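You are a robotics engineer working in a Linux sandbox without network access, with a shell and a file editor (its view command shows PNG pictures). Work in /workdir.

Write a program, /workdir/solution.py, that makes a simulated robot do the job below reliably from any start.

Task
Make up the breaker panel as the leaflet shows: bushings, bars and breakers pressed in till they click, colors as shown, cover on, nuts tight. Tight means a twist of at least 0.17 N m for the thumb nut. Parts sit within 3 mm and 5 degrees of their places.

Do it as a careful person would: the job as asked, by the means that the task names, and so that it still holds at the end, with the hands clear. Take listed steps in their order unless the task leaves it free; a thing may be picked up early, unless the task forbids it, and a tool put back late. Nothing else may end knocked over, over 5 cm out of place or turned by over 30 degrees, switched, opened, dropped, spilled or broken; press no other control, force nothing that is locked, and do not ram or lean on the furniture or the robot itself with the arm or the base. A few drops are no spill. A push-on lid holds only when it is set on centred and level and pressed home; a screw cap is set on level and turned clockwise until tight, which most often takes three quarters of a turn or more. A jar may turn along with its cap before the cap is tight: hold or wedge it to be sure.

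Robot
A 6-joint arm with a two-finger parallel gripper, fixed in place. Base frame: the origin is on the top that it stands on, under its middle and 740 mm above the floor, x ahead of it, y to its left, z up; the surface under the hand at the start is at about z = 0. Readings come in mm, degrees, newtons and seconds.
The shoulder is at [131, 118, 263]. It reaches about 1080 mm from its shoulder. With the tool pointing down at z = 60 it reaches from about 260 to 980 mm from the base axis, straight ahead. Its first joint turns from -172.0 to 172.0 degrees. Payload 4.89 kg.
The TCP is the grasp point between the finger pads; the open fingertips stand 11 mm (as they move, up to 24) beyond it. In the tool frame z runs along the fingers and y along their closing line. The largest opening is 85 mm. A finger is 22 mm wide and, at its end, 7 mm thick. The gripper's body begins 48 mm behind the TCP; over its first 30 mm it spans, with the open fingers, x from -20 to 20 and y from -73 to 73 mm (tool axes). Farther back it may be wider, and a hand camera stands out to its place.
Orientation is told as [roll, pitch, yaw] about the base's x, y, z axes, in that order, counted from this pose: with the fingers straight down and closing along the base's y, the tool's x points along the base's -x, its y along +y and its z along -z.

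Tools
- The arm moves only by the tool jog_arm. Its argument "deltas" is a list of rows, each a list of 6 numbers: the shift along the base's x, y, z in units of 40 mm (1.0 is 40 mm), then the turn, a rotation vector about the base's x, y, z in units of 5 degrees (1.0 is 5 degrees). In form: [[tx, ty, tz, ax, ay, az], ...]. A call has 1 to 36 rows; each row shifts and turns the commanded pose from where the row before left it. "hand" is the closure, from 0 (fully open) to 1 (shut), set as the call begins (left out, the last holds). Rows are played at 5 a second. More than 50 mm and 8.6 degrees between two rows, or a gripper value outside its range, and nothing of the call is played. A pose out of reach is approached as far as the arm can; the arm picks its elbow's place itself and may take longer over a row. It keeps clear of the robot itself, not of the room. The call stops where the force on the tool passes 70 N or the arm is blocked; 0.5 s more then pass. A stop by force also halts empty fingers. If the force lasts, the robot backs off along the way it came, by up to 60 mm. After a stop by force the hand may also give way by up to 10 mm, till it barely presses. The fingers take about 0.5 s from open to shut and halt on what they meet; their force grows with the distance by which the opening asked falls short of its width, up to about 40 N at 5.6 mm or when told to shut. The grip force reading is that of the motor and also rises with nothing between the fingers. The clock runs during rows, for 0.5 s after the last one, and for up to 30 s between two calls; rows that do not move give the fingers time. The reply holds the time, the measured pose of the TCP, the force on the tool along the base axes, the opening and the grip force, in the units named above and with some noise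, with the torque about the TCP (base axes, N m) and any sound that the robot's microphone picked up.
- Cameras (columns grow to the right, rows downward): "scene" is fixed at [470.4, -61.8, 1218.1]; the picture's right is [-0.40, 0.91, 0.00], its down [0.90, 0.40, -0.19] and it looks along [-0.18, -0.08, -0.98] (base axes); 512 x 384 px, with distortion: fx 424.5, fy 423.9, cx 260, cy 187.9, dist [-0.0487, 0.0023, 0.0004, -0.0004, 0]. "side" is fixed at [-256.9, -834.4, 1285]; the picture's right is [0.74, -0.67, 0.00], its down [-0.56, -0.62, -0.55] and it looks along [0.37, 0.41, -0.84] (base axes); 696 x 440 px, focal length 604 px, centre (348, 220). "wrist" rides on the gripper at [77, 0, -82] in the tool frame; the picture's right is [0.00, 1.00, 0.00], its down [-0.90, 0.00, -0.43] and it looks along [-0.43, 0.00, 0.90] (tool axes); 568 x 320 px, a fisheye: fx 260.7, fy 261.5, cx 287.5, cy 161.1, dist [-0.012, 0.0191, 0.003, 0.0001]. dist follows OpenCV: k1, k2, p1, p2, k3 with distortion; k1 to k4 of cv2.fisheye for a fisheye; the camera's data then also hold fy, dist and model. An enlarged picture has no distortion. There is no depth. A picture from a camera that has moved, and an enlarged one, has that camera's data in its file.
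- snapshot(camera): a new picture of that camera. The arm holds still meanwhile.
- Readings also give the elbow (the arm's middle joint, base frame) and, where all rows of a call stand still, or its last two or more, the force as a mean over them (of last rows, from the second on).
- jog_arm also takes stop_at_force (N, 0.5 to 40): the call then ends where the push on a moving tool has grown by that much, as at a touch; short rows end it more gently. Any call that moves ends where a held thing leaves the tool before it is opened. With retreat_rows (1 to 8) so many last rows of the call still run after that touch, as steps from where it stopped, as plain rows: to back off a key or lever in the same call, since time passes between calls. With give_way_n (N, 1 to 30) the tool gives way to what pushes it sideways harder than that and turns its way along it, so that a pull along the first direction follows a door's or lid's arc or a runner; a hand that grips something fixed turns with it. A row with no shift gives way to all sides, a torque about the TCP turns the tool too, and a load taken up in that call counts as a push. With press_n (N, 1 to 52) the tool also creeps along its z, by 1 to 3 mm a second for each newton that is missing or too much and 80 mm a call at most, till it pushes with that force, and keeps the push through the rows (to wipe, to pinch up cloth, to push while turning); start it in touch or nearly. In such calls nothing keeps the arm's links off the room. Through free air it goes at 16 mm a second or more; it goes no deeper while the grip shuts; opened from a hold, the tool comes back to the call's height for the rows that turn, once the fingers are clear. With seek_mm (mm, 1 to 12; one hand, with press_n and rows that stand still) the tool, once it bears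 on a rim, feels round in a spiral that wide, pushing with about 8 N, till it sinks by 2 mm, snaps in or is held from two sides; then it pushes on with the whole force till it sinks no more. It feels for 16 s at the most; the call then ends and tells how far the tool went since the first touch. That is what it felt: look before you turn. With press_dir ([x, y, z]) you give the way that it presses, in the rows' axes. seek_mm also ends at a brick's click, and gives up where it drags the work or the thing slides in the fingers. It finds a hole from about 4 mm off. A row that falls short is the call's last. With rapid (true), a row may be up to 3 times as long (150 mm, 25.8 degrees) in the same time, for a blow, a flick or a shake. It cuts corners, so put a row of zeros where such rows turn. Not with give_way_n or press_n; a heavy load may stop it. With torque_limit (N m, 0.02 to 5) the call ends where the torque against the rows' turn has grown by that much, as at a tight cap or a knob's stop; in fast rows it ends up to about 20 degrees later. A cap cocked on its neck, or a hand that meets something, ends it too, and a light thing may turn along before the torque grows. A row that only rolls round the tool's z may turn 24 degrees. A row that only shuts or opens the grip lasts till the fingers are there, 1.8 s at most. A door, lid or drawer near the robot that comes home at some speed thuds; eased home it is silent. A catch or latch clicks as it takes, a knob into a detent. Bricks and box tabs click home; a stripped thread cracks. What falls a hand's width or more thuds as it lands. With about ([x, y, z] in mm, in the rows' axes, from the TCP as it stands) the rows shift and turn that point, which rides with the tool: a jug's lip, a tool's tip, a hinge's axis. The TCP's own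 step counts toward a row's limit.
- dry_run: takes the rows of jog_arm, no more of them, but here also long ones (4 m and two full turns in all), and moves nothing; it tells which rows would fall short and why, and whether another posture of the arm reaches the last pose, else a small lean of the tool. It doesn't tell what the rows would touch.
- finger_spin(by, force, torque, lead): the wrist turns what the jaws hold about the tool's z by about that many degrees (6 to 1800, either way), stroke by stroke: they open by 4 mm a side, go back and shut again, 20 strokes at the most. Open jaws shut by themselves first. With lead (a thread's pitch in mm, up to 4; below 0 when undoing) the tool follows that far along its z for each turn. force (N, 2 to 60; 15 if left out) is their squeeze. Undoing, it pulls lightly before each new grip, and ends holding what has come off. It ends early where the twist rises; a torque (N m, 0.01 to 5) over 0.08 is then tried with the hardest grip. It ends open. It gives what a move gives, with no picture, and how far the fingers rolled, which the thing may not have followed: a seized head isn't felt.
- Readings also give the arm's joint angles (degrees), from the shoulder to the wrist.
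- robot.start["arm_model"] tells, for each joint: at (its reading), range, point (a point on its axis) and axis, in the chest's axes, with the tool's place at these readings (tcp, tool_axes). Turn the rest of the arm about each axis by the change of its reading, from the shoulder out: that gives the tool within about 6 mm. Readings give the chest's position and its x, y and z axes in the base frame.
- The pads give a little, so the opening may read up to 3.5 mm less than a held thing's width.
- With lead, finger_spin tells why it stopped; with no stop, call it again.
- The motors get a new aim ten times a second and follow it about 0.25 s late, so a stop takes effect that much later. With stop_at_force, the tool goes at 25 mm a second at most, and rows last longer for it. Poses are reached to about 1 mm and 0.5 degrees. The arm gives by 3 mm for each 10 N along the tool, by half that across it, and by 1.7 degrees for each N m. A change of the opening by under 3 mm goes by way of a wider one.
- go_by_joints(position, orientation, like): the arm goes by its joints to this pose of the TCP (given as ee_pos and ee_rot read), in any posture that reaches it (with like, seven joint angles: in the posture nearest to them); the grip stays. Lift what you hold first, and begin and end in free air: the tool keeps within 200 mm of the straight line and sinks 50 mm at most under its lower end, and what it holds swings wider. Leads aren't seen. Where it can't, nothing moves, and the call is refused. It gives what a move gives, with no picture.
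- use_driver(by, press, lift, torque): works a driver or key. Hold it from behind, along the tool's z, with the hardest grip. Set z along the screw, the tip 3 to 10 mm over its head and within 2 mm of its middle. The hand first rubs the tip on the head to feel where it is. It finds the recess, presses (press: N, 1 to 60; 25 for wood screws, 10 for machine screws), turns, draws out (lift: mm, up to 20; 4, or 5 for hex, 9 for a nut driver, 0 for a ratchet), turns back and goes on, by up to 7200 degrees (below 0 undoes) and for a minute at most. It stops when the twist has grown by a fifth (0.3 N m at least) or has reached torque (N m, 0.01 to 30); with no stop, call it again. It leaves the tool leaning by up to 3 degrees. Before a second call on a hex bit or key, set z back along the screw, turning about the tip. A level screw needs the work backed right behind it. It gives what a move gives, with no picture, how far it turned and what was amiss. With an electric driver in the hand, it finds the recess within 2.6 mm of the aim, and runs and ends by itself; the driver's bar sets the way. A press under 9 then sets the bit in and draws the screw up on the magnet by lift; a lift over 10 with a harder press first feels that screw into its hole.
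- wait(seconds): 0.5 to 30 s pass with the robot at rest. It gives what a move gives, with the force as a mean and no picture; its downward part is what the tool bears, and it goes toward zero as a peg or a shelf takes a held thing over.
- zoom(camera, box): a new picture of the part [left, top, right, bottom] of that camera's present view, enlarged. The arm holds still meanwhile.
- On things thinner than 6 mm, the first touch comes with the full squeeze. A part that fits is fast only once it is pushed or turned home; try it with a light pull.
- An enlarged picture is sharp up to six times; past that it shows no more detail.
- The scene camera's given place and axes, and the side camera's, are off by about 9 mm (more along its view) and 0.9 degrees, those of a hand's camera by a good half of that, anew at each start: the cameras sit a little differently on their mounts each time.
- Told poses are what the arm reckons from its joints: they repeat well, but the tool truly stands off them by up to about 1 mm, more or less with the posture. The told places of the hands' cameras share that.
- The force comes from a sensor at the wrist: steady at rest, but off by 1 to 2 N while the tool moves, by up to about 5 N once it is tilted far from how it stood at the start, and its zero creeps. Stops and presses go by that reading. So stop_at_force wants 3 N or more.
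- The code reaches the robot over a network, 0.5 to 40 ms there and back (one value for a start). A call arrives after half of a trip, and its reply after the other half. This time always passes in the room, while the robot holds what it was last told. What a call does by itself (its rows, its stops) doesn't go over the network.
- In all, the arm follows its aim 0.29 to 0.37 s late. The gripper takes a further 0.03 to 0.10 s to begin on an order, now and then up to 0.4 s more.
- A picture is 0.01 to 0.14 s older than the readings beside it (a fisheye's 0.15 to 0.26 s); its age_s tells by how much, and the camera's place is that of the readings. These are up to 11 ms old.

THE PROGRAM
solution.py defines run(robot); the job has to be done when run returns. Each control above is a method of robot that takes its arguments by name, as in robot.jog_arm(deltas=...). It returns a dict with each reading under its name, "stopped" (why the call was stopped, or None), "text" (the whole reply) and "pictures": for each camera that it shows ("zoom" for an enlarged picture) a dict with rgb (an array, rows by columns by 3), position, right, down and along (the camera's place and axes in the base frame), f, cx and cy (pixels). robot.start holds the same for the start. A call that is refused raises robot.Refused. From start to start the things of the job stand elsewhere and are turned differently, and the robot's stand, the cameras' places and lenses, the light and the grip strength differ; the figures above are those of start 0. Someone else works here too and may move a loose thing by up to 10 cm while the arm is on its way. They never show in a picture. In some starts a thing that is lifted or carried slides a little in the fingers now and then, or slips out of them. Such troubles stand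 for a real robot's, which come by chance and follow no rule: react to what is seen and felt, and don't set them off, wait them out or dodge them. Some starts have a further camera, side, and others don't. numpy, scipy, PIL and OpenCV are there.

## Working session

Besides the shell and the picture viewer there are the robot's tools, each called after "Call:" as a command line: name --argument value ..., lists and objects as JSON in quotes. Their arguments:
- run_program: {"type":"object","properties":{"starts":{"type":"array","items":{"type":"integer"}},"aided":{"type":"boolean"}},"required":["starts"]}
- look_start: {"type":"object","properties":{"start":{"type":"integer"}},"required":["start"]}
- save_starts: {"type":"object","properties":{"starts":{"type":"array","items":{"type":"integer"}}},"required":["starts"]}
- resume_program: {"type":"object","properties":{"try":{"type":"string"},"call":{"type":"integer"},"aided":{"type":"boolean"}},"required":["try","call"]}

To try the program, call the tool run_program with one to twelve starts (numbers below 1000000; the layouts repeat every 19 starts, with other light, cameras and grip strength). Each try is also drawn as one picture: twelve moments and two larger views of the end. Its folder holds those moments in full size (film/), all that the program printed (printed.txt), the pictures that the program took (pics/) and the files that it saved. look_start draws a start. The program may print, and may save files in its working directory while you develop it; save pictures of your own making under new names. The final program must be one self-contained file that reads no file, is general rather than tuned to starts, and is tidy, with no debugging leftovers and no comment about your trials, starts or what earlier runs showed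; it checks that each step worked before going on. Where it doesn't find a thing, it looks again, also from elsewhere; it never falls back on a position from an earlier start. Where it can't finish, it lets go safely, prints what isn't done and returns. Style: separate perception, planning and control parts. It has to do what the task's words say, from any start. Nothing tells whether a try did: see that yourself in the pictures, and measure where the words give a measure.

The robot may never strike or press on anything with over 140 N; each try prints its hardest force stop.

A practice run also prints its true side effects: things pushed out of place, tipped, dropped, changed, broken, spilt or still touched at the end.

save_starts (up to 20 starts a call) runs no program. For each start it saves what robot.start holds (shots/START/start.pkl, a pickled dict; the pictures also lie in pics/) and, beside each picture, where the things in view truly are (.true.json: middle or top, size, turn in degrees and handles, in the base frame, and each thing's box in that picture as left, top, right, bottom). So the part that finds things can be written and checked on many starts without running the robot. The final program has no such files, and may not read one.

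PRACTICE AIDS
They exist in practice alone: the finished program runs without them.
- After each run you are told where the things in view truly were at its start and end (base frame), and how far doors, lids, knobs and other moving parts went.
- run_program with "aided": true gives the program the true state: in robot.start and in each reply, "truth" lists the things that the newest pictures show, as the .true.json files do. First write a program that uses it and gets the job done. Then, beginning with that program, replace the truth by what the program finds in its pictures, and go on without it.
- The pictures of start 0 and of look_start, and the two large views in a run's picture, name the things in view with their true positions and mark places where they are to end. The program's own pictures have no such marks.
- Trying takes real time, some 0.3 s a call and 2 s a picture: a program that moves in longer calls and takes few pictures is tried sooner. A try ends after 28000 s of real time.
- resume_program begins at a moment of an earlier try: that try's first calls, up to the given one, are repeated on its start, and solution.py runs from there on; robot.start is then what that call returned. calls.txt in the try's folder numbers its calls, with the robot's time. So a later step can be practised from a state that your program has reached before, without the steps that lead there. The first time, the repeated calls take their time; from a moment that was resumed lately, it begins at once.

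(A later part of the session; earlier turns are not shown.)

Call:
run_program --starts '[0]' --aided true

```text
start 0: the program ran to its end; ended at 15 s after 20 calls; force stops 0; side effects: none; picture: runs/003_start0/film.png
truly, at the start (base frame, mm): panel cover middle [243.0, 210.0, 12.0], turned -86.0 degrees; feeder bushing middle [527.0, 199.0, 11.0], turned -98.0 degrees; cable bushing middle [398.0, 165.0, 11.0], turned -105.0 degrees; cable bushing middle [395.0, 221.0, 11.0], turned -85.0 degrees; cable bushing middle [456.0, 119.0, 11.0], turned -109.0 degrees; cable bushing middle [395.0, 66.0, 11.0], turned -109.0 degrees; neutral bar middle [111.0, -336.0, 11.0], turned -63.0 degrees; ground bar middle [116.0, -581.0, 11.0], turned -126.0 degrees; main breaker middle [422.0, -430.0, 37.0], turned -90.0 degrees; red breaker middle [537.0, -542.0, 37.0], turned -56.0 degrees; yellow breaker middle [264.0, -422.0, 37.0], turned -90.0 degrees; blue breaker middle [292.0, -690.0, 37.0], turned -98.0 degrees; white breaker middle [308.0, -521.0, 37.0], turned -91.0 degrees; yellow breaker middle [355.0, -629.0, 37.0], turned -113.0 degrees; green breaker middle [277.0, -474.0, 37.0], turned -89.0 degrees; blue breaker middle [426.0, -507.0, 37.0], turned -88.0 degrees
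truly, at the end (base frame, mm): panel cover middle [243.0, 210.0, 12.0], turned -86.0 degrees; feeder bushing middle [527.0, 199.0, 11.0], turned -98.0 degrees; cable bushing middle [398.0, 165.0, 11.0], turned -105.0 degrees; cable bushing middle [395.0, 221.0, 11.0], turned -85.0 degrees; cable bushing middle [456.0, 119.0, 11.0], turned -109.0 degrees; cable bushing middle [395.0, 66.0, 11.0], turned -109.0 degrees; neutral bar middle [111.0, -336.0, 11.0], turned -63.0 degrees; ground bar middle [116.0, -581.0, 11.0], turned -126.0 degrees; main breaker middle [422.0, -430.0, 37.0], turned -90.0 degrees; red breaker middle [537.0, -542.0, 37.0], turned -56.0 degrees; yellow breaker middle [264.0, -422.0, 37.0], turned -90.0 degrees; blue breaker middle [292.0, -690.0, 37.0], turned -98.0 degrees; white breaker middle [308.0, -521.0, 37.0], turned -91.0 degrees; yellow breaker middle [355.0, -629.0, 37.0], turned -113.0 degrees; green breaker middle [277.0, -474.0, 37.0], turned -89.0 degrees; blue breaker middle [426.0, -507.0, 37.0], turned -88.0 degrees
0], [0.0, 0.0, 1.0]] []
brkz 1.60 times; it has an f, cx and cy of its own {'position': array([ 286.4, -539.6,  362.4]), 'right': array([ 0.0047,  1.    , -0.0039]), 'down': array([ 0.9958, -0.0044,  0.0913]), 'along': array([ 0.0912, -0.0043, -0.9958]), 'f': 417.8, 'cx': 290.0, 'cy': 329.2, 'age_s': 0.165, 'rgb': (568, 568, 3)}
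go [ 400 -180  300] (0, 20, 0) -> time: 11.7 | ee_pos: [400.0, -179.7, 300.2] | ee_rot: [-0.2, 20.2, 0.4] | force: [0.2, 0.4, -0.1] | ft_torque: [-0.06, 0.03, 0.02] | grip_width: 85.2 | gripper_force: 0.1 | joint angles: [-39.8, -3.5, 0.0, 113.3, 94.3, 103.0, -38.5] | elbow: [44.8, 22.0, 687.0] | joints allow a turn about the tool's z of: [210.0, -130.0] | chest position: [0.0, 0.0, 263.0] | chest axes: [[1.0, 0.0001, 0.0], [-0.0001, 1.0, 0.0], [0.0, 0.0, 1.0]] []
go [400 180 300] (0, 20, 0) -> time: 14.1 | ee_pos: [400.0, 180.2, 300.3] | ee_rot: [0.2, 20.0, 0.1] | force: [0.7, 0.2, -0.4] | ft_torque: [-0.04, 0.08, -0.01] | grip_width: 85.2 | gripper_force: 0.2 | joint angles: [6.0, -3.5, 0.0, 112.2, 88.8, 87.8, 5.6] | elbow: [33.0, 3.9, 687.1] | joints allow a turn about the tool's z of: [170.0, -180.0] | chest position: [0.0, 0.0, 263.0] | chest axes: [[1.0, 0.0001, 0.0], [-0.0001, 1.0, 0.0], [0.0, 0.0, 1.0]] []
covz 1.60 times; it has an f, cx and cy of its own {'position': array([356. , 178.7, 403.2]), 'right': array([-5.0e-04,  1.0e+00,  4.1e-03]), 'down': array([9.956e-01, 1.000e-04, 9.460e-02]), 'along': array([ 0.0946,  0.0041, -0.9955]), 'f': 417.8, 'cx': 290.0, 'cy': 329.2, 'age_s': 0.179, 'rgb': (568, 568, 3)}
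scenez 2.73 times; it has an f, cx and cy of its own {'position': array([ 470.4,  -61.8, 1218.1]), 'right': array([-0.4038,  0.9149,  0.    ]), 'down': array([ 0.8975,  0.3961, -0.1937]), 'along': array([-0.1772, -0.0782, -0.9811]), 'f': 1158.1, 'cx': 283.3, 'cy': 131.3, 'age_s': 0.09, 'rgb': (384, 512, 3)}
sidez 2.20 times; it has an f, cx and cy of its own {'position': array([-256.9, -834.4, 1285. ]), 'right': array([ 0.74  , -0.6726,  0.    ]), 'down': array([-0.5617, -0.618 , -0.55  ]), 'along': array([ 0.3699,  0.407 , -0.8352]), 'f': 1329.8, 'cx': 167.6, 'cy': 418.0, 'age_s': 0.085, 'rgb': (440, 696, 3)}
sidez2 2.59 times; it has an f, cx and cy of its own {'position': array([-256.9, -834.4, 1285. ]), 'right': array([ 0.74  , -0.6726,  0.    ]), 'down': array([-0.5617, -0.618 , -0.55  ]), 'along': array([ 0.3699,  0.407 , -0.8352]), 'f': 1564.4, 'cx': 368.7, 'cy': 232.9, 'age_s': 0.067, 'rgb': (440, 696, 3)}
```

```bash
cd /workdir; ls runs/003_start0 runs/003_start0/*/; cat runs/003_start0/printed.txt | cut -c1-600; cat runs/003_start0/calls.txt
```

```text
runs/003_start0:
box.pkl
box_wrist.png
boxz.pkl
boxz_zoom.png
brk.pkl
brk_wrist.png
brkz.pkl
brkz_zoom.png
calls.txt
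cov.pkl
cov_wrist.png
covz.pkl
covz_zoom.png
film
film.png
leaf.pkl
leaf_wrist.png
leafz.pkl
leafz2.pkl
leafz2_zoom.png
leafz3.pkl
leafz3_zoom.png
leafz_zoom.png
pics
printed.txt
scene.pkl
scene_scene.png
scenez.pkl
scenez_zoom.png
sidez.pkl
sidez2.pkl
sidez2_zoom.png
sidez_zoom.png
solution.py

runs/003_start0/film/:
00_0s.png
01_0s.png
02_6s.png
03_6s.png
04_6s.png
05_12s.png
06_12s.png
07_15s.png
08_15s.png
09_15s.png
10_15s.png
11_15s.png

runs/003_start0/pics/:
000_scene.json
000_scene.png
000_side.json
000_side.png
000_wrist.json
000_wrist.png
003_wrist.json
003_wrist.png
004_zoom.json
004_zoom.png
005_zoom.json
005_zoom.png
006_zoom.json
006_zoom.png
009_wrist.json
009_wrist.png
010_zoom.json
010_zoom.png
012_wrist.json
012_wrist.png
013_zoom.json
013_zoom.png
017_wrist.json
017_wrist.png
018_zoom.json
018_zoom.png
019_scene.json
019_scene.png
020_zoom.json
020_zoom.png
021_zoom.json
021_zoom.png
022_zoom.json
022_zoom.png
go [ 400 -180  330] (0, 0, 0) -> time: 1.5 | ee_pos: [399.8, -180.1, 330.1] | ee_rot: [0.1, -0.2, 0.0] | force: [1.3, -0.2, -0.1] | ft_torque: [0.01, 0.23, -0.03] | grip_width: 85.2 | gripper_force: 0.1 | joint angles: [-48.5, -16.4, 0.0, 120.9, 104.7, 89.8, -48.4] | elbow: [-14.1, 94.0, 671.2] | joints allow a turn about the tool's z of: [220.0, -120.0] | chest position: [0.0, 0.0, 263.0] | chest axes: [[1.0, 0.0, 0.0], [0.0, 1.0, 0.0], [0.0, 0.0, 1.0]] []
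go [ 400 -180  260] (0, -30, 0) -> time: 2.9 | ee_pos: [399.7, -180.3, 260.9] | ee_rot: [-0.2, -29.8, 0.3] | force: [-0.6, -1.0, 0.6] | ft_torque: [0.12, -0.01, 0.07] | grip_width: 85.2 | gripper_force: 0.1 | joint angles: [-67.5, -26.1, 0.0, 146.1, 132.4, 62.7, -64.7] | elbow: [-4.9, 175.9, 645.0] | joints allow a turn about the tool's z of: [240.0, -110.0] | chest position: [0.0, 0.0, 263.0] | chest axes: [[1.0, 0.0, 0.0], [0.0, 1.0, 0.0], [0.0, 0.0, 1.0]] []
leafz 1.49 times; it has an f, cx and cy of its own {'position': array([ 292.5, -181.4,  292.9]), 'right': array([-0.0031,  1.    , -0.0037]), 'down': array([0.5706, 0.0048, 0.8212]), 'along': array([ 8.212e-01,  4.000e-04, -5.706e-01]), 'f': 388.7, 'cx': 290.0, 'cy': 409.0, 'age_s': 0.169, 'rgb': (568, 568, 3)}
leafz2 2.46 times; it has an f, cx and cy of its own {'position': array([ 292.4, -181.4,  292.8]), 'right': array([-0.0029,  1.    , -0.0034]), 'down': array([0.5711, 0.0044, 0.8209]), 'along': array([ 8.209e-01,  4.000e-04, -5.711e-01]), 'f': 640.8, 'cx': 292.0, 'cy': 591.9, 'age_s': 0.195, 'rgb': (568, 568, 3)}
leafz3 2.80 times; it has an f, cx and cy of its own {'position': array([ 292.4, -181.3,  292.8]), 'right': array([-0.0029,  1.    , -0.0031]), 'down': array([0.5714, 0.0042, 0.8207]), 'along': array([ 8.207e-01,  6.000e-04, -5.714e-01]), 'f': 729.0, 'cx': 292.1, 'cy': 307.1, 'age_s': 0.173, 'rgb': (568, 568, 3)}
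go [ 300 -180  260] (0, 20, 0) -> time: 5.9 | ee_pos: [300.7, -180.8, 260.2] | ee_rot: [-0.1, 19.7, -0.2] | force: [0.7, 0.7, 0.5] | ft_torque: [-0.1, 0.1, 0.03] | grip_width: 85.2 | gripper_force: 0.0 | joint angles: [-50.5, -14.9, 0.0, 129.6, 101.9, 105.1, -48.7] | elbow: [-3.9, 89.2, 674.0] | joints allow a turn about the tool's z of: [220.0, -120.0] | chest position: [0.0, 0.0, 263.0] | chest axes: [[1.0, 0.0, 0.0], [0.0, 1.0, 0.0], [0.0, 0.0, 1.0]] []
boxz 1.60 times; it has an f, cx and cy of its own {'position': array([ 256.3, -181.8,  362.6]), 'right': array([ 2.5e-03,  1.0e+00, -1.0e-04]), 'down': array([ 0.9953, -0.0025,  0.0968]), 'along': array([ 9.680e-02, -4.000e-04, -9.953e-01]), 'f': 417.8, 'cx': 290.0, 'cy': 329.2, 'age_s': 0.17, 'rgb': (568, 568, 3)}
go [ 330 -540  260] (0, 20, 0) -> time: 8.8 | ee_pos: [330.1, -539.4, 259.4] | ee_rot: [-0.1, 20.2, -0.4] | force: [0.4, 1.0, -0.5] | ft_torque: [-0.19, 0.09, 0.05] | grip_width: 85.2 | gripper_force: 0.0 | joint angles: [-68.7, 23.7, 0.0, 89.2, 105.2, 108.7, -67.1] | elbow: [128.0, -157.0, 652.0] | joints allow a turn about the tool's z of: [240.0, -100.0] | chest position: [0.0, 0.0, 263.0] | chest axes: [[1.0, -0.0001, 0.0], [0.0001, 1.0, 0.0], [0.0, 0.0, 1.0]] []
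brkz 1.60 times; it has an f, cx and cy of its own {'position': array([ 286.4, -539.6,  362.4]), 'right': array([ 0.0047,  1.    , -0.0039]), 'down': array([ 0.9958, -0.0044,  0.0913]), 'along': array([ 0.0912, -0.0043, -0.9958]), 'f': 417.8, 'cx': 290.0, 'cy': 329.2, 'age_s': 0.165, 'rgb': (568, 568, 3)}
go [ 400 -180  300] (0, 20, 0) -> time: 11.7 | ee_pos: [400.0, -179.7, 300.2] | ee_rot: [-0.2, 20.2, 0.4] | force: [0.2, 0.4, -0.1] | ft_torque: [-0.06, 0.03, 0.02] | grip_width: 85.2 | gripper_force: 0.1 | joint angles: [-39.8, -3.5, 0.0, 113.3, 94.3, 103.0, -38.5] | elbow: [44.8, 22.0, 687.0] | joints allow a turn about the tool's z of: [210.0, -130.0] | chest position: [0.0, 0.0, 263.0] | chest axes: [[1.0, 0.0001, 0.0], [-0.0001, 1.0, 0.0], [0.0, 0.0, 1.0]] []
go [400 180 300] (0, 20, 0) -> time: 14.1 | ee_pos: [400.0, 180.2, 300.3] | ee_rot: [0.2, 20.0, 0.1] | force: [0.7, 0.2, -0.4] | ft_torque: [-0.04, 0.08, -0.01] | grip_width: 85.2 | gripper_force: 0.2 | joint angles: [6.0, -3.5, 0.0, 112.2, 88.8, 87.8, 5.6] | elbow: [33.0, 3.9, 687.1] | joints allow a turn about the tool's z of: [170.0, -180.0] | chest position: [0.0, 0.0, 263.0] | chest axes: [[1.0, 0.0001, 0.0], [-0.0001, 1.0, 0.0], [0.0, 0.0, 1.0]] []
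covz 1.60 times; it has an f, cx and cy of its own {'position': array([356. , 178.7, 403.2]), 'right': array([-5.0e-04,  1.0e+00,  4.1e-03]), 'down': array([9.956e-01, 1.000e-04, 9.460e-02]), 'along': array([ 0.0946,  0.0041, -0.9955]), 'f': 417.8, 'cx': 290.0, 'cy': 329.2, 'age_s': 0.179, 'rgb': (568, 568, 3)}
scenez 2.73 times; it has an f, cx and cy of its own {'position': array([ 470.4,  -61.8, 1218.1]), 'right': array([-0.4038,  0.9149,  0.    ]), 'down': array([ 0.8975,  0.3961, -0.1937]), 'along': array([-0.1772, -0.0782, -0.9811]), 'f': 1158.1, 'cx': 283.3, 'cy': 131.3, 'age_s': 0.09, 'rgb': (384, 512, 3)}
sidez 2.20 times; it has an f, cx and cy of its own {'position': array([-256.9, -834.4, 1285. ]), 'right': array([ 0.74  , -0.6726,  0.    ]), 'down': array([-0.5617, -0.618 , -0.55  ]), 'along': array([ 0.3699,  0.407 , -0.8352]), 'f': 1329.8, 'cx': 167.6, 'cy': 418.0, 'age_s': 0.085, 'rgb': (440, 696, 3)}
sidez2 2.59 times; it has an f, cx and cy of its own {'position': array([-256.9, -834.4, 1285. ]), 'right': array([ 0.74  , -0.6726,  0.    ]), 'down': array([-0.5617, -0.618 , -0.55  ]), 'along': array([ 0.3699,  0.407 , -0.8352]), 'f': 1564.4, 'cx': 368.7, 'cy': 232.9, 'age_s': 0.067, 'rgb': (440, 696, 3)}
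1 1.5 s jog_arm
2 2.9 s jog_arm
3 3.0 s snapshot
4 3.1 s zoom
5 3.4 s zoom
6 3.6 s zoom
7 5.9 s jog_arm
8 5.9 s snapshot
9 6.1 s zoom
10 8.8 s jog_arm
11 8.8 s snapshot
12 9.0 s zoom
13 11.7 s jog_arm
14 14.1 s jog_arm
15 14.1 s snapshot
16 14.3 s zoom
17 14.6 s snapshot
18 14.7 s zoom
19 14.9 s zoom
20 15.1 s zoom
```

```bash
cd /workdir; cat > mont.py <<'EOF'
import sys
from PIL import Image
def mont(out,files,cols=2,rot=0,scale=1):
    ims=[Image.open(f).convert('RGB') if isinstance(f,str) else Image.fromarray(f) for f in files]
    if rot: ims=[i.rotate(rot,expand=True) for i in ims]
    if scale!=1: ims=[i.resize((int(i.width*scale),int(i.height*scale)),Image.LANCZOS) for i in ims]
    w=max(i.width for i in ims);h=max(i.height for i in ims)
    W=Image.new('RGB',(w*cols,h*((len(ims)+cols-1)//cols)))
    for n,i in enumerate(ims): W.paste(i,((n%cols)*w,(n//cols)*h))
    W.save(out)
if __name__=='__main__':
    mont(sys.argv[1],sys.argv[5:],int(sys.argv[2]),int(sys.argv[3]),float(sys.argv[4]))
EOF
R=runs/003_start0; python3 mont.py v/a.png 2 180 1.3 $R/leaf_wrist.png $R/leafz_zoom.png $R/leafz2_zoom.png $R/leafz3_zoom.png;  python3 mont.py v/b.png 3 180 1 $R/box_wrist.png $R/brk_wrist.png $R/cov_wrist.png $R/boxz_zoom.png $R/brkz_zoom.png $R/covz_zoom.png; python3 -c "
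import pickle
d=pickle.load(open('$R/leaf.pkl','rb')); print(d.keys()); print([t['name'] for t in d['truth']] if 'truth' in d else None)
d=pickle.load(open('$R/box.pkl','rb')); print(d.keys()); print(d.get('truth'))
"
```

```text
dict_keys(['stopped', 'text', 'taken', 'truth', 'pictures'])
['panel cover', 'feeder bushing', 'cable bushing', 'cable bushing', 'cable bushing', 'cable bushing', 'neutral bar', 'ground bar', 'main breaker', 'red breaker', 'yellow breaker', 'blue breaker', 'white breaker', 'yellow breaker', 'green breaker', 'blue breaker']
dict_keys(['stopped', 'text', 'taken', 'truth', 'pictures'])
[{'name': 'panel cover', 'centre': [243.0, 210.0, 12.0], 'size': [334.0, 214.0, 23.0], 'yaw': -86.0, 'tilt': 0, 'foot_top_z': [0.0, 23.0]}, {'name': 'feeder bushing', 'centre': [527.0, 199.0, 11.0], 'size': [34.0, 34.0, 22.0], 'yaw': -98.0, 'tilt': 0, 'foot_top_z': [0.0, 22.0]}, {'name': 'cable bushing', 'centre': [398.0, 165.0, 11.0], 'size': [28.0, 28.0, 22.0], 'yaw': -105.0, 'tilt': 0, 'foot_top_z': [0.0, 22.0]}, {'name': 'cable bushing', 'centre': [395.0, 221.0, 11.0], 'size': [28.0, 28.0, 22.0], 'yaw': -85.0, 'tilt': 0, 'foot_top_z': [0.0, 22.0]}, {'name': 'cable bushing', 'centre': [456.0, 119.0, 11.0], 'size': [28.0, 28.0, 22.0], 'yaw': -109.0, 'tilt': 0, 'foot_top_z': [0.0, 22.0]}, {'name': 'cable bushing', 'centre': [395.0, 66.0, 11.0], 'size': [28.0, 28.0, 22.0], 'yaw': -109.0, 'tilt': 0, 'foot_top_z': [0.0, 22.0]}, {'name': 'neutral bar', 'centre': [111.0, -336.0, 11.0], 'size': [110.0, 16.0, 22.0], 'yaw': -63.0, 'tilt': 0, 'foot_top_z': [0.0, 22.0]}, {'name': 'ground bar', 'centre': [116.0, -581.0, 11.0], 'size': [110.0, 16.0, 22.0], 'yaw': -126.0, 'tilt': 0, 'foot_top_z': [0.0, 22.0]}, {'name': 'main breaker', 'centre': [422.0, -430.0, 37.0], 'size': [50.0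, 76.0, 74.0], 'yaw': -90.0, 'tilt': 0, 'foot_top_z': [0.0, 74.0]}, {'name': 'red breaker', 'centre': [537.0, -542.0, 37.0], 'size': [50.0, 76.0, 74.0], 'yaw': -56.0, 'tilt': 0, 'foot_top_z': [0.0, 74.0]}, {'name': 'yellow breaker', 'centre': [264.0, -422.0, 37.0], 'size': [25.0, 76.0, 74.0], 'yaw': -90.0, 'tilt': 0, 'foot_top_z': [0.0, 74.0]}, {'name': 'blue breaker', 'centre': [292.0, -690.0, 37.0], 'size': [25.0, 76.0, 74.0], 'yaw': -98.0, 'tilt': 0, 'foot_top_z': [0.0, 74.0]}, {'name': 'white breaker', 'centre': [308.0, -521.0, 37.0], 'size': [25.0, 76.0, 74.0], 'yaw': -91.0, 'tilt': 0, 'foot_top_z': [0.0, 74.0]}, {'name': 'yellow breaker', 'centre': [355.0, -629.0, 37.0], 'size': [25.0, 76.0, 74.0], 'yaw': -113.0, 'tilt': 0, 'foot_top_z': [0.0, 74.0]}, {'name': 'green breaker', 'centre': [277.0, -474.0, 37.0], 'size': [25.0, 76.0, 74.0], 'yaw': -89.0, 'tilt': 0, 'foot_top_z': [0.0, 74.0]}, {'name': 'blue breaker', 'centre': [426.0, -507.0, 37.0], 'size': [25.0, 76.0, 74.0], 'yaw': -88.0, 'tilt': 0, 'foot_top_z': [0.0, 74.0]}]
```

View /workdir/v/a.png

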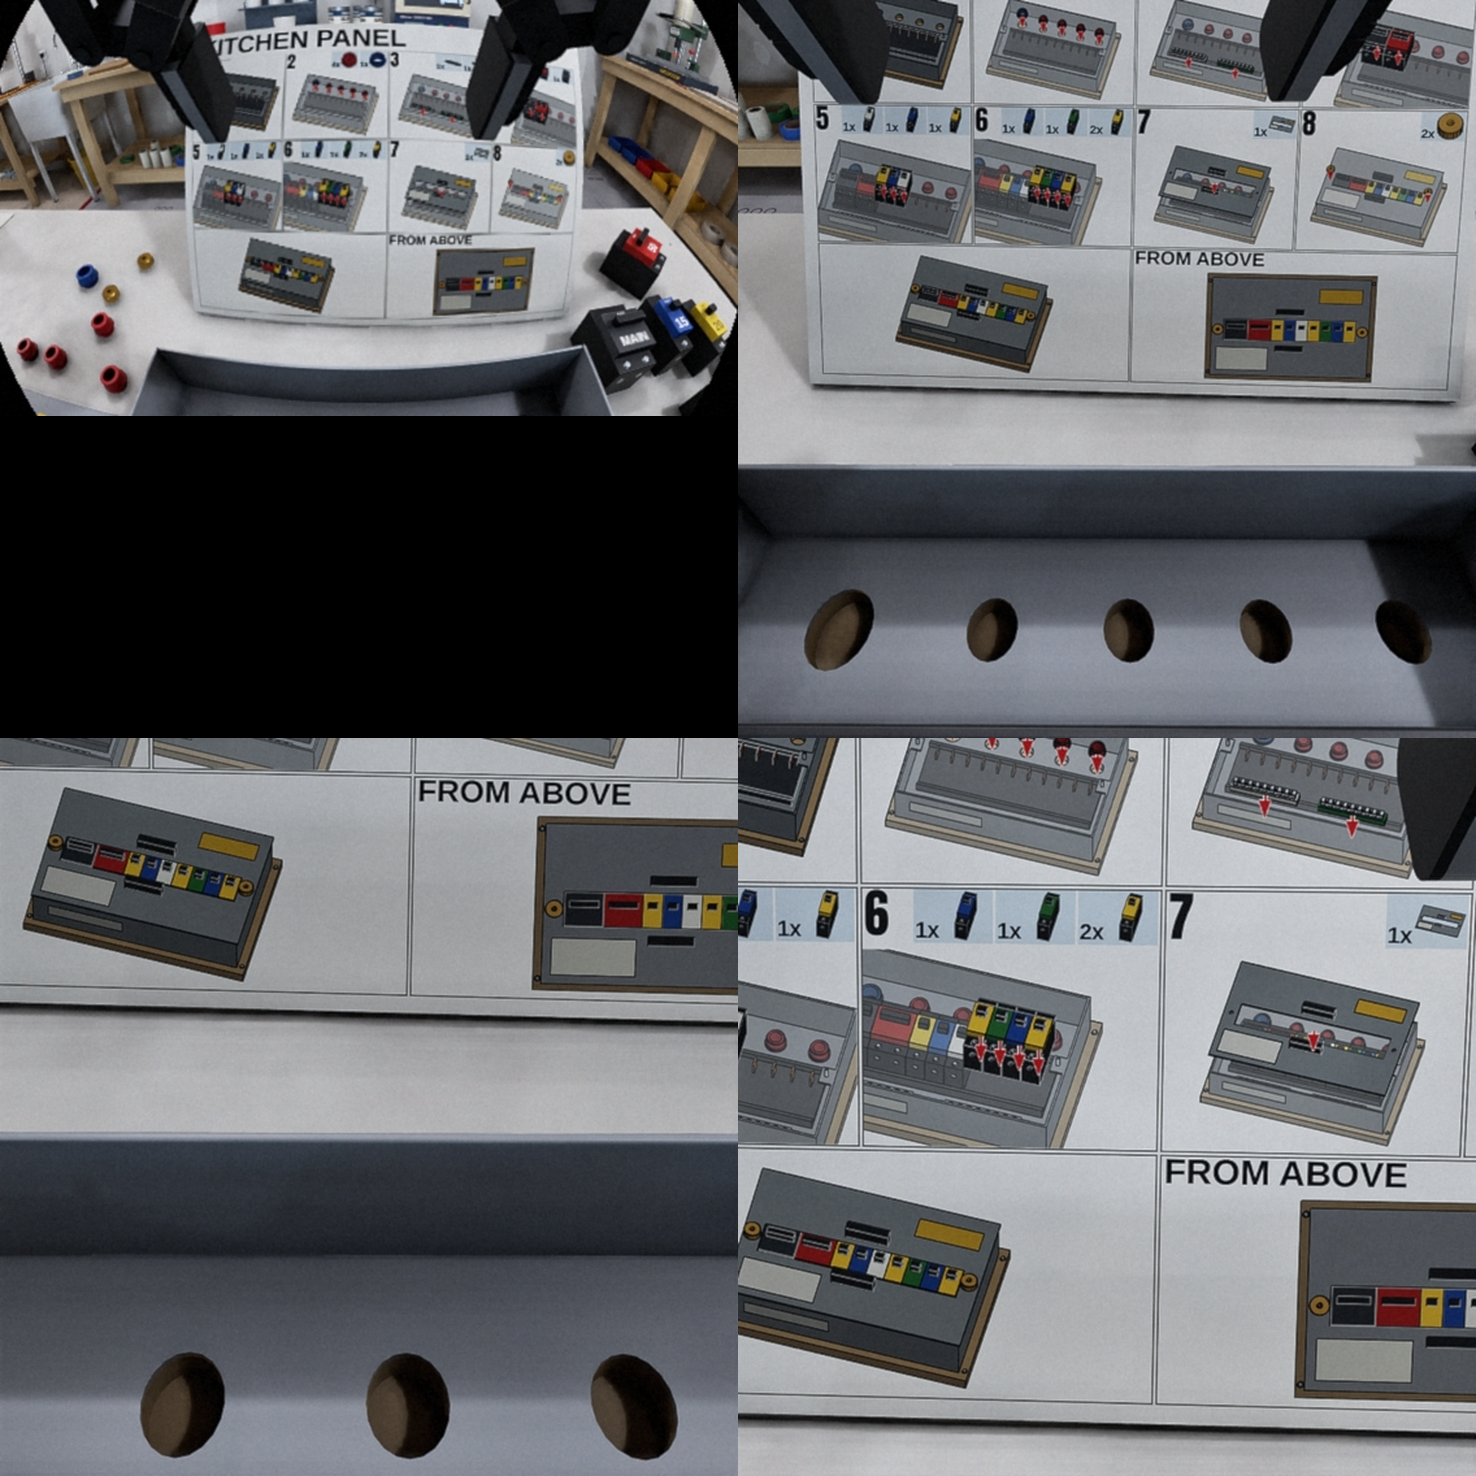

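View /workdir/v/b.png

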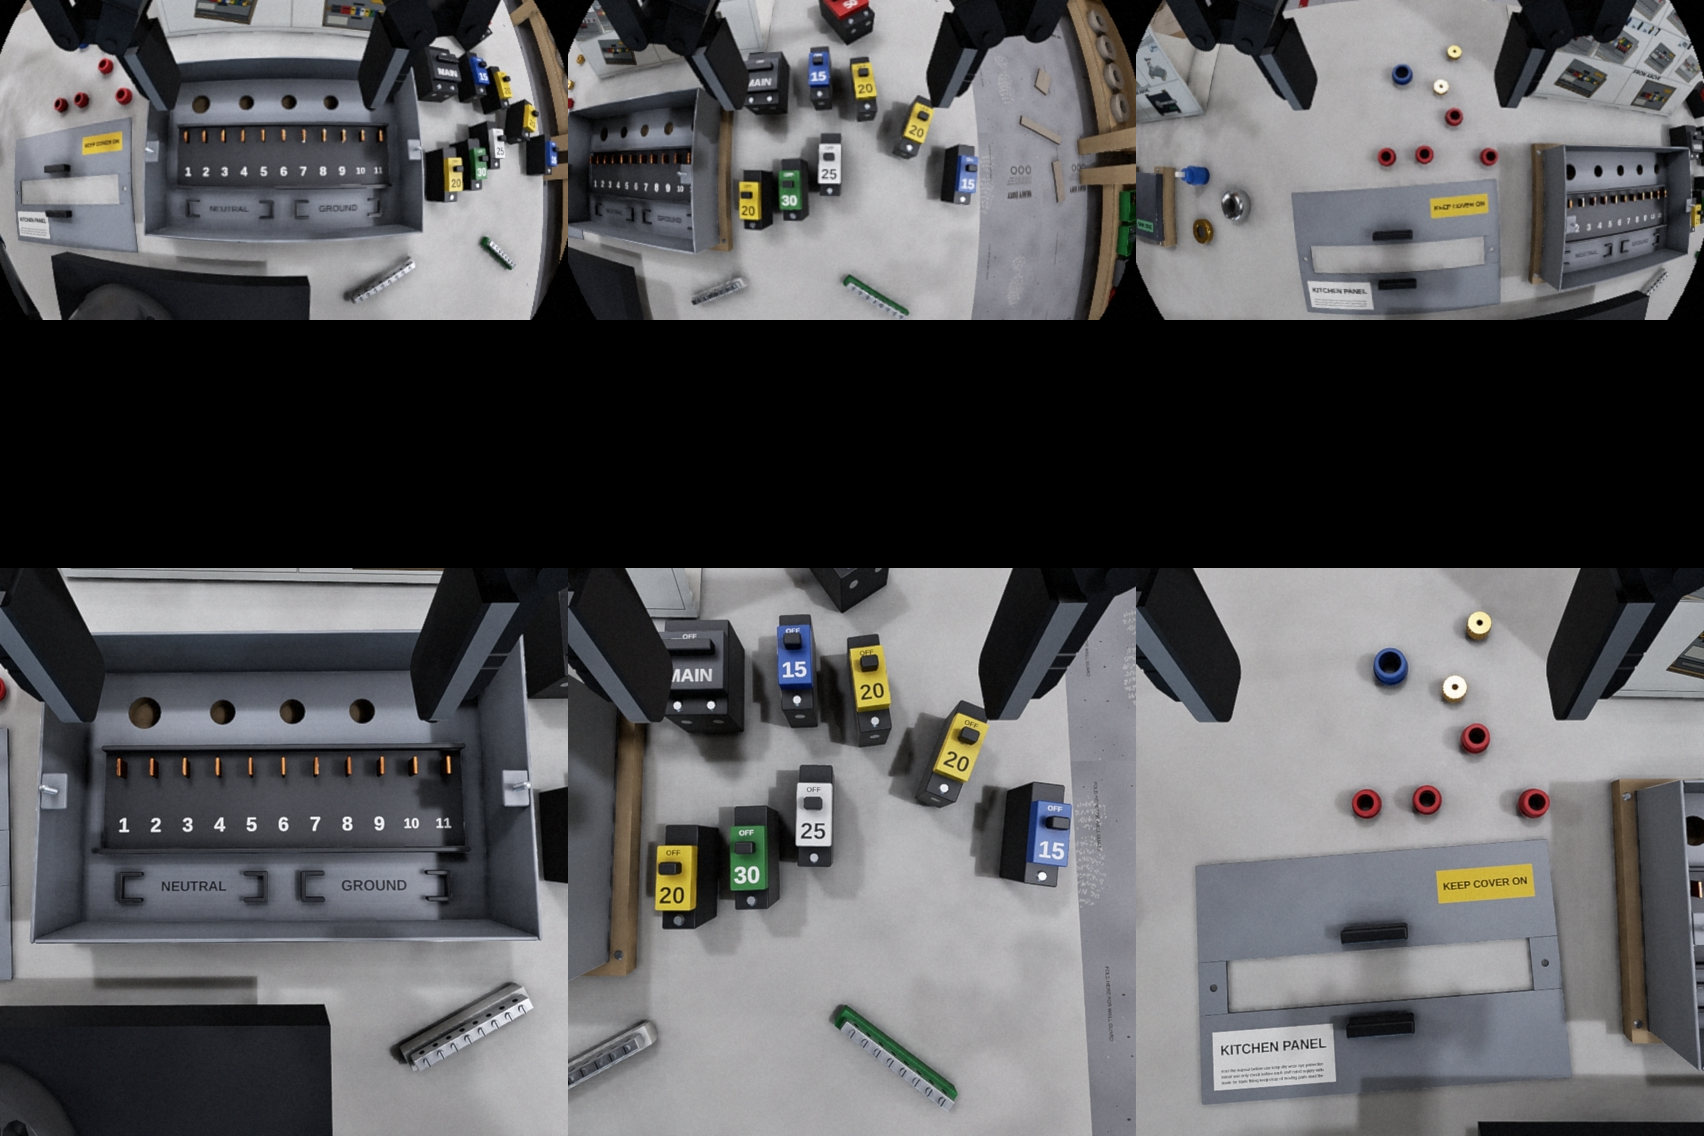

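```bash
cd /workdir; cat > lib0.py <<'EOF'
import numpy as np, pickle, cv2
from scipy.spatial.transform import Rotation as Rot
R0=np.diag([-1.,1,-1])
def rpy(r): return Rot.from_euler('xyz',r,degrees=True)
CAM=np.array([77,0,-82.]); CAMR=np.array([[0,1,0],[-0.9035,0,-0.4286],[-0.4286,0,0.9035]])
class A:
    def __init__(s,robot):
        s.r=robot; s.last=robot.start; s.n=0; s.w=robot.start['pictures']['wrist']
    def go(s,p,rot=(0,0,0),hand=None,step=45,**kw):
        p0=np.array(s.last['ee_pos']); d=np.array(p,float)-p0
        R=rot if isinstance(rot,Rot) else rpy(rot)
        rv=(R*rpy(s.last['ee_rot']).inv()).as_rotvec(degrees=True)
        n=int(max(1,np.ceil(np.linalg.norm(d)/step),np.ceil(np.linalg.norm(rv)/8)))
        rows=[list(d/n/40)+list(rv/n/5)]*n+[[0]*6]*2
        if hand is not None: kw['hand']=hand
        s.last=s.r.jog_arm(deltas=rows,**kw)
        if s.last['stopped'] or np.linalg.norm(np.array(s.last['ee_pos'])-p)>3: print('go',np.round(p,1),'->',s.last['text'].replace('\n',' | ')[:200])
        return s.last
    def keep(s,name,r):
        d=dict(r); d['last']={k:v for k,v in s.last.items() if k!='pictures'}
        pickle.dump(d,open(name+'.pkl','wb'))
    def snap(s,name,cam='wrist'):
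        r=s.r.snapshot(camera=cam); s.keep(name,r); return r
    def zoom(s,name,box,cam='wrist'):
        r=s.r.zoom(camera=cam,box=[int(b) for b in box]); s.keep(name,r); return r
    def aim(s,target,dist,yaw,pitch,off=10):
        """camera looks at target from dist; target off deg above the picture's centre"""
        R=Rot.from_euler('z',yaw,degrees=True)*Rot.from_euler('y',pitch,degrees=True)
        M=R.as_matrix()@R0
        d=CAMR[2]*np.cos(np.radians(off))-CAMR[1]*np.sin(np.radians(off))
        p=np.array(target,float)-M@d*dist-M@CAM
        s.go(p,R)
    def zat(s,name,target,half):
        M=rpy(s.last['ee_rot']).as_matrix()@R0
        q=CAMR@(M.T@(np.array(target,float)-s.last['ee_pos'])-CAM)
        th=np.arctan2(np.hypot(q[0],q[1]),q[2]); u=q[:2]/max(1e-9,np.hypot(q[0],q[1]))*th*s.w['f']+[s.w['cx'],s.w['cy']]
        h=np.arctan(half/np.linalg.norm(q))*s.w['f']
        return s.zoom(name,[max(0,u[0]-h),max(0,u[1]-h),min(568,u[0]+h),min(320,u[1]+h)])
EOF
cat lib0.py > solution.py; cat >> solution.py <<'EOF'
def run(robot):
    a=A(robot)
    a.go([400,-180,330])
    C=[300,-180,30]
    n=0
    for yaw,pitch,dist in [(0,15,330),(0,-15,330),(45,15,330),(90,5,330),(0,15,300),(-45,15,330),(-90,0,330),(-90,30,330),(-135,15,330),(-175,15,330),(-90,15,300)]:
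        a.aim(C,dist,yaw,pitch)
        a.zat(f'p{n}',C,190); n+=1
    a.aim(C,330,0,15)
    for i,y in enumerate((-70,-180,-290)):
        a.aim([300,y,30],260,0,15)
        a.zat(f'q{i}',[300,y,30],110)
    for i,y in enumerate((-25,-340)):
        a.aim([300,y,85],200,0,0)
        a.zat(f's{i}',[300,y,85],30)
    a.aim([230,-130,25],230,0,15);a.zat('seat0',[230,-130,25],70)
    a.aim([340,-130,35],230,-45,0);a.zat('stab',[340,-130,35],60)
    a.aim([340,-130,35],260,-90,0);a.zat('stab2',[340,-130,35],60)
    a.go([300,-400,300],(0,0,0))
    a.aim([292,-690,37],220,0,-20);a.zat('b0',[292,-690,37],60)
    a.aim([292,-690,37],220,-90,-10);a.zat('b1',[292,-690,37],60)
    a.aim([292,-690,37],220,0,15);a.zat('b2',[292,-690,37],60)
    a.aim([292,-690,37],220,60,-20);a.zat('b3',[292,-690,37],60)
    a.aim([537,-542,37],240,0,-10);a.zat('r0',[537,-542,37],65)
    a.aim([537,-542,37],240,34,15);a.zat('r1',[537,-542,37],65)
    a.aim([422,-430,37],240,0,15);a.zat('m0',[422,-430,37],65)
    a.aim([116,-581,11],220,-36,-20);a.zat('g0',[116,-581,11],65)
    a.aim([116,-581,11],220,-36,15);a.zat('g1',[116,-581,11],65)
    a.aim([111,-336,11],260,27,15);a.zat('n0',[111,-336,11],65)
    a.aim([111,-336,11],260,-150,-10);a.zat('n1',[111,-336,11],65)
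    a.go([300,-300,300],(0,0,-60))
    a.go([400,-100,300],(0,0,0))
    a.go([400,150,300],(0,0,0))
    a.aim([510,160,11],220,0,-30);a.zat('u0',[510,160,11],65)
    a.aim([510,160,11],220,0,15);a.zat('u1',[510,160,11],65)
    a.aim([510,160,11],220,-90,-20);a.zat('u2',[510,160,11],65)
    a.aim([243,210,11],330,-90,10);a.zat('c0',[243,210,11],190)
    a.aim([243,210,11],330,-175,0);a.zat('c1',[243,210,11],190)
    a.zat('c2',[243,210,11],60)
    print(a.last['text'])
EOF
```

```text
(no output)
```

Call:
run_program --starts '[0]'

```text
start 0: the program ran to its end; ended at 106 s after 77 calls; force stops 0; side effects: none; picture: runs/004_start0/film.png
truly, at the start (base frame, mm): panel cover middle [243.0, 210.0, 12.0], turned -86.0 degrees; feeder bushing middle [527.0, 199.0, 11.0], turned -98.0 degrees; cable bushing middle [398.0, 165.0, 11.0], turned -105.0 degrees; cable bushing middle [395.0, 221.0, 11.0], turned -85.0 degrees; cable bushing middle [456.0, 119.0, 11.0], turned -109.0 degrees; cable bushing middle [395.0, 66.0, 11.0], turned -109.0 degrees; neutral bar middle [111.0, -336.0, 11.0], turned -63.0 degrees; ground bar middle [116.0, -581.0, 11.0], turned -126.0 degrees; main breaker middle [422.0, -430.0, 37.0], turned -90.0 degrees; red breaker middle [537.0, -542.0, 37.0], turned -56.0 degrees; yellow breaker middle [264.0, -422.0, 37.0], turned -90.0 degrees; blue breaker middle [292.0, -690.0, 37.0], turned -98.0 degrees; white breaker middle [308.0, -521.0, 37.0], turned -91.0 degrees; yellow breaker middle [355.0, -629.0, 37.0], turned -113.0 degrees; green breaker middle [277.0, -474.0, 37.0], turned -89.0 degrees; blue breaker middle [426.0, -507.0, 37.0], turned -88.0 degrees
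truly, at the end (base frame, mm): panel cover middle [243.0, 210.0, 12.0], turned -86.0 degrees; feeder bushing middle [527.0, 199.0, 11.0], turned -98.0 degrees; cable bushing middle [398.0, 165.0, 11.0], turned -105.0 degrees; cable bushing middle [395.0, 221.0, 11.0], turned -85.0 degrees; cable bushing middle [456.0, 119.0, 11.0], turned -109.0 degrees; cable bushing middle [395.0, 66.0, 11.0], turned -109.0 degrees; neutral bar middle [111.0, -336.0, 11.0], turned -63.0 degrees; ground bar middle [116.0, -581.0, 11.0], turned -126.0 degrees; main breaker middle [422.0, -430.0, 37.0], turned -90.0 degrees; red breaker middle [537.0, -542.0, 37.0], turned -56.0 degrees; yellow breaker middle [264.0, -422.0, 37.0], turned -90.0 degrees; blue breaker middle [292.0, -690.0, 37.0], turned -98.0 degrees; white breaker middle [308.0, -521.0, 37.0], turned -91.0 degrees; yellow breaker middle [355.0, -629.0, 37.0], turned -113.0 degrees; green breaker middle [277.0, -474.0, 37.0], turned -89.0 degrees; blue breaker middle [426.0, -507.0, 37.0], turned -88.0 degrees
go [253.5 210.9 247.2] -> time: 105.8 | ee_pos: [253.2, 202.1, 247.3] | ee_rot: [-1.6, 1.9, -159.3] | force: [-0.4, 0.8, 0.0] | ft_torque: [-0.14, -0.05, -0.03] | grip_width: 85.2 | gripper_force: 0.1 | joint angles: [15.9, -3
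time: 105.8
ee_pos: [253.2, 202.1, 247.3]
ee_rot: [-1.6, 1.9, -159.3]
force: [-0.4, 0.8, 0.0]
ft_torque: [-0.14, -0.05, -0.03]
grip_width: 85.2
gripper_force: 0.1
joint angles: [15.9, -33.7, 0.0, 143.2, 111.3, 88.3, 175.3]
elbow: [-169.2, -57.9, 617.0]
out of reach, approached as far as the arm can: row 10 (row 10: joint 6 at its end (1 is at the shoulder); short by 5.0 mm and 8.0 degrees)
joints allow a turn about the tool's z of: [0.0, -350.0]
chest position: [0.0, 0.0, 263.0]
chest axes: [[1.0, 0.0, 0.0], [0.0, 1.0, 0.0], [0.0, 0.0, 1.0]]
```

```bash
cd /workdir; cat > off.py <<'EOF'
import pickle, numpy as np, cv2, glob
from mont import mont
def L(run,name):
    f=glob.glob(f'/workdir/runs/{run}*/{name}.pkl')[0]
    d=pickle.load(open(f,'rb')); p=list(d['pictures'].values())[0]; p['last']=d.get('last'); return p
EOF
python3 -c "
from off import *
mont('v/a.png',[L('004',n)['rgb'] for n in 'p0 p1 p3 p6 p9 q0 q1 q2 s0 seat0 stab stab2'.split()],4,180)
mont('v/b.png',[L('004',n)['rgb'] for n in 'b0 b1 b2 r0 m0 g0 g1 n1 u0 u1 c0 c2'.split()],4,180)
"
```

```text
(no output)
```

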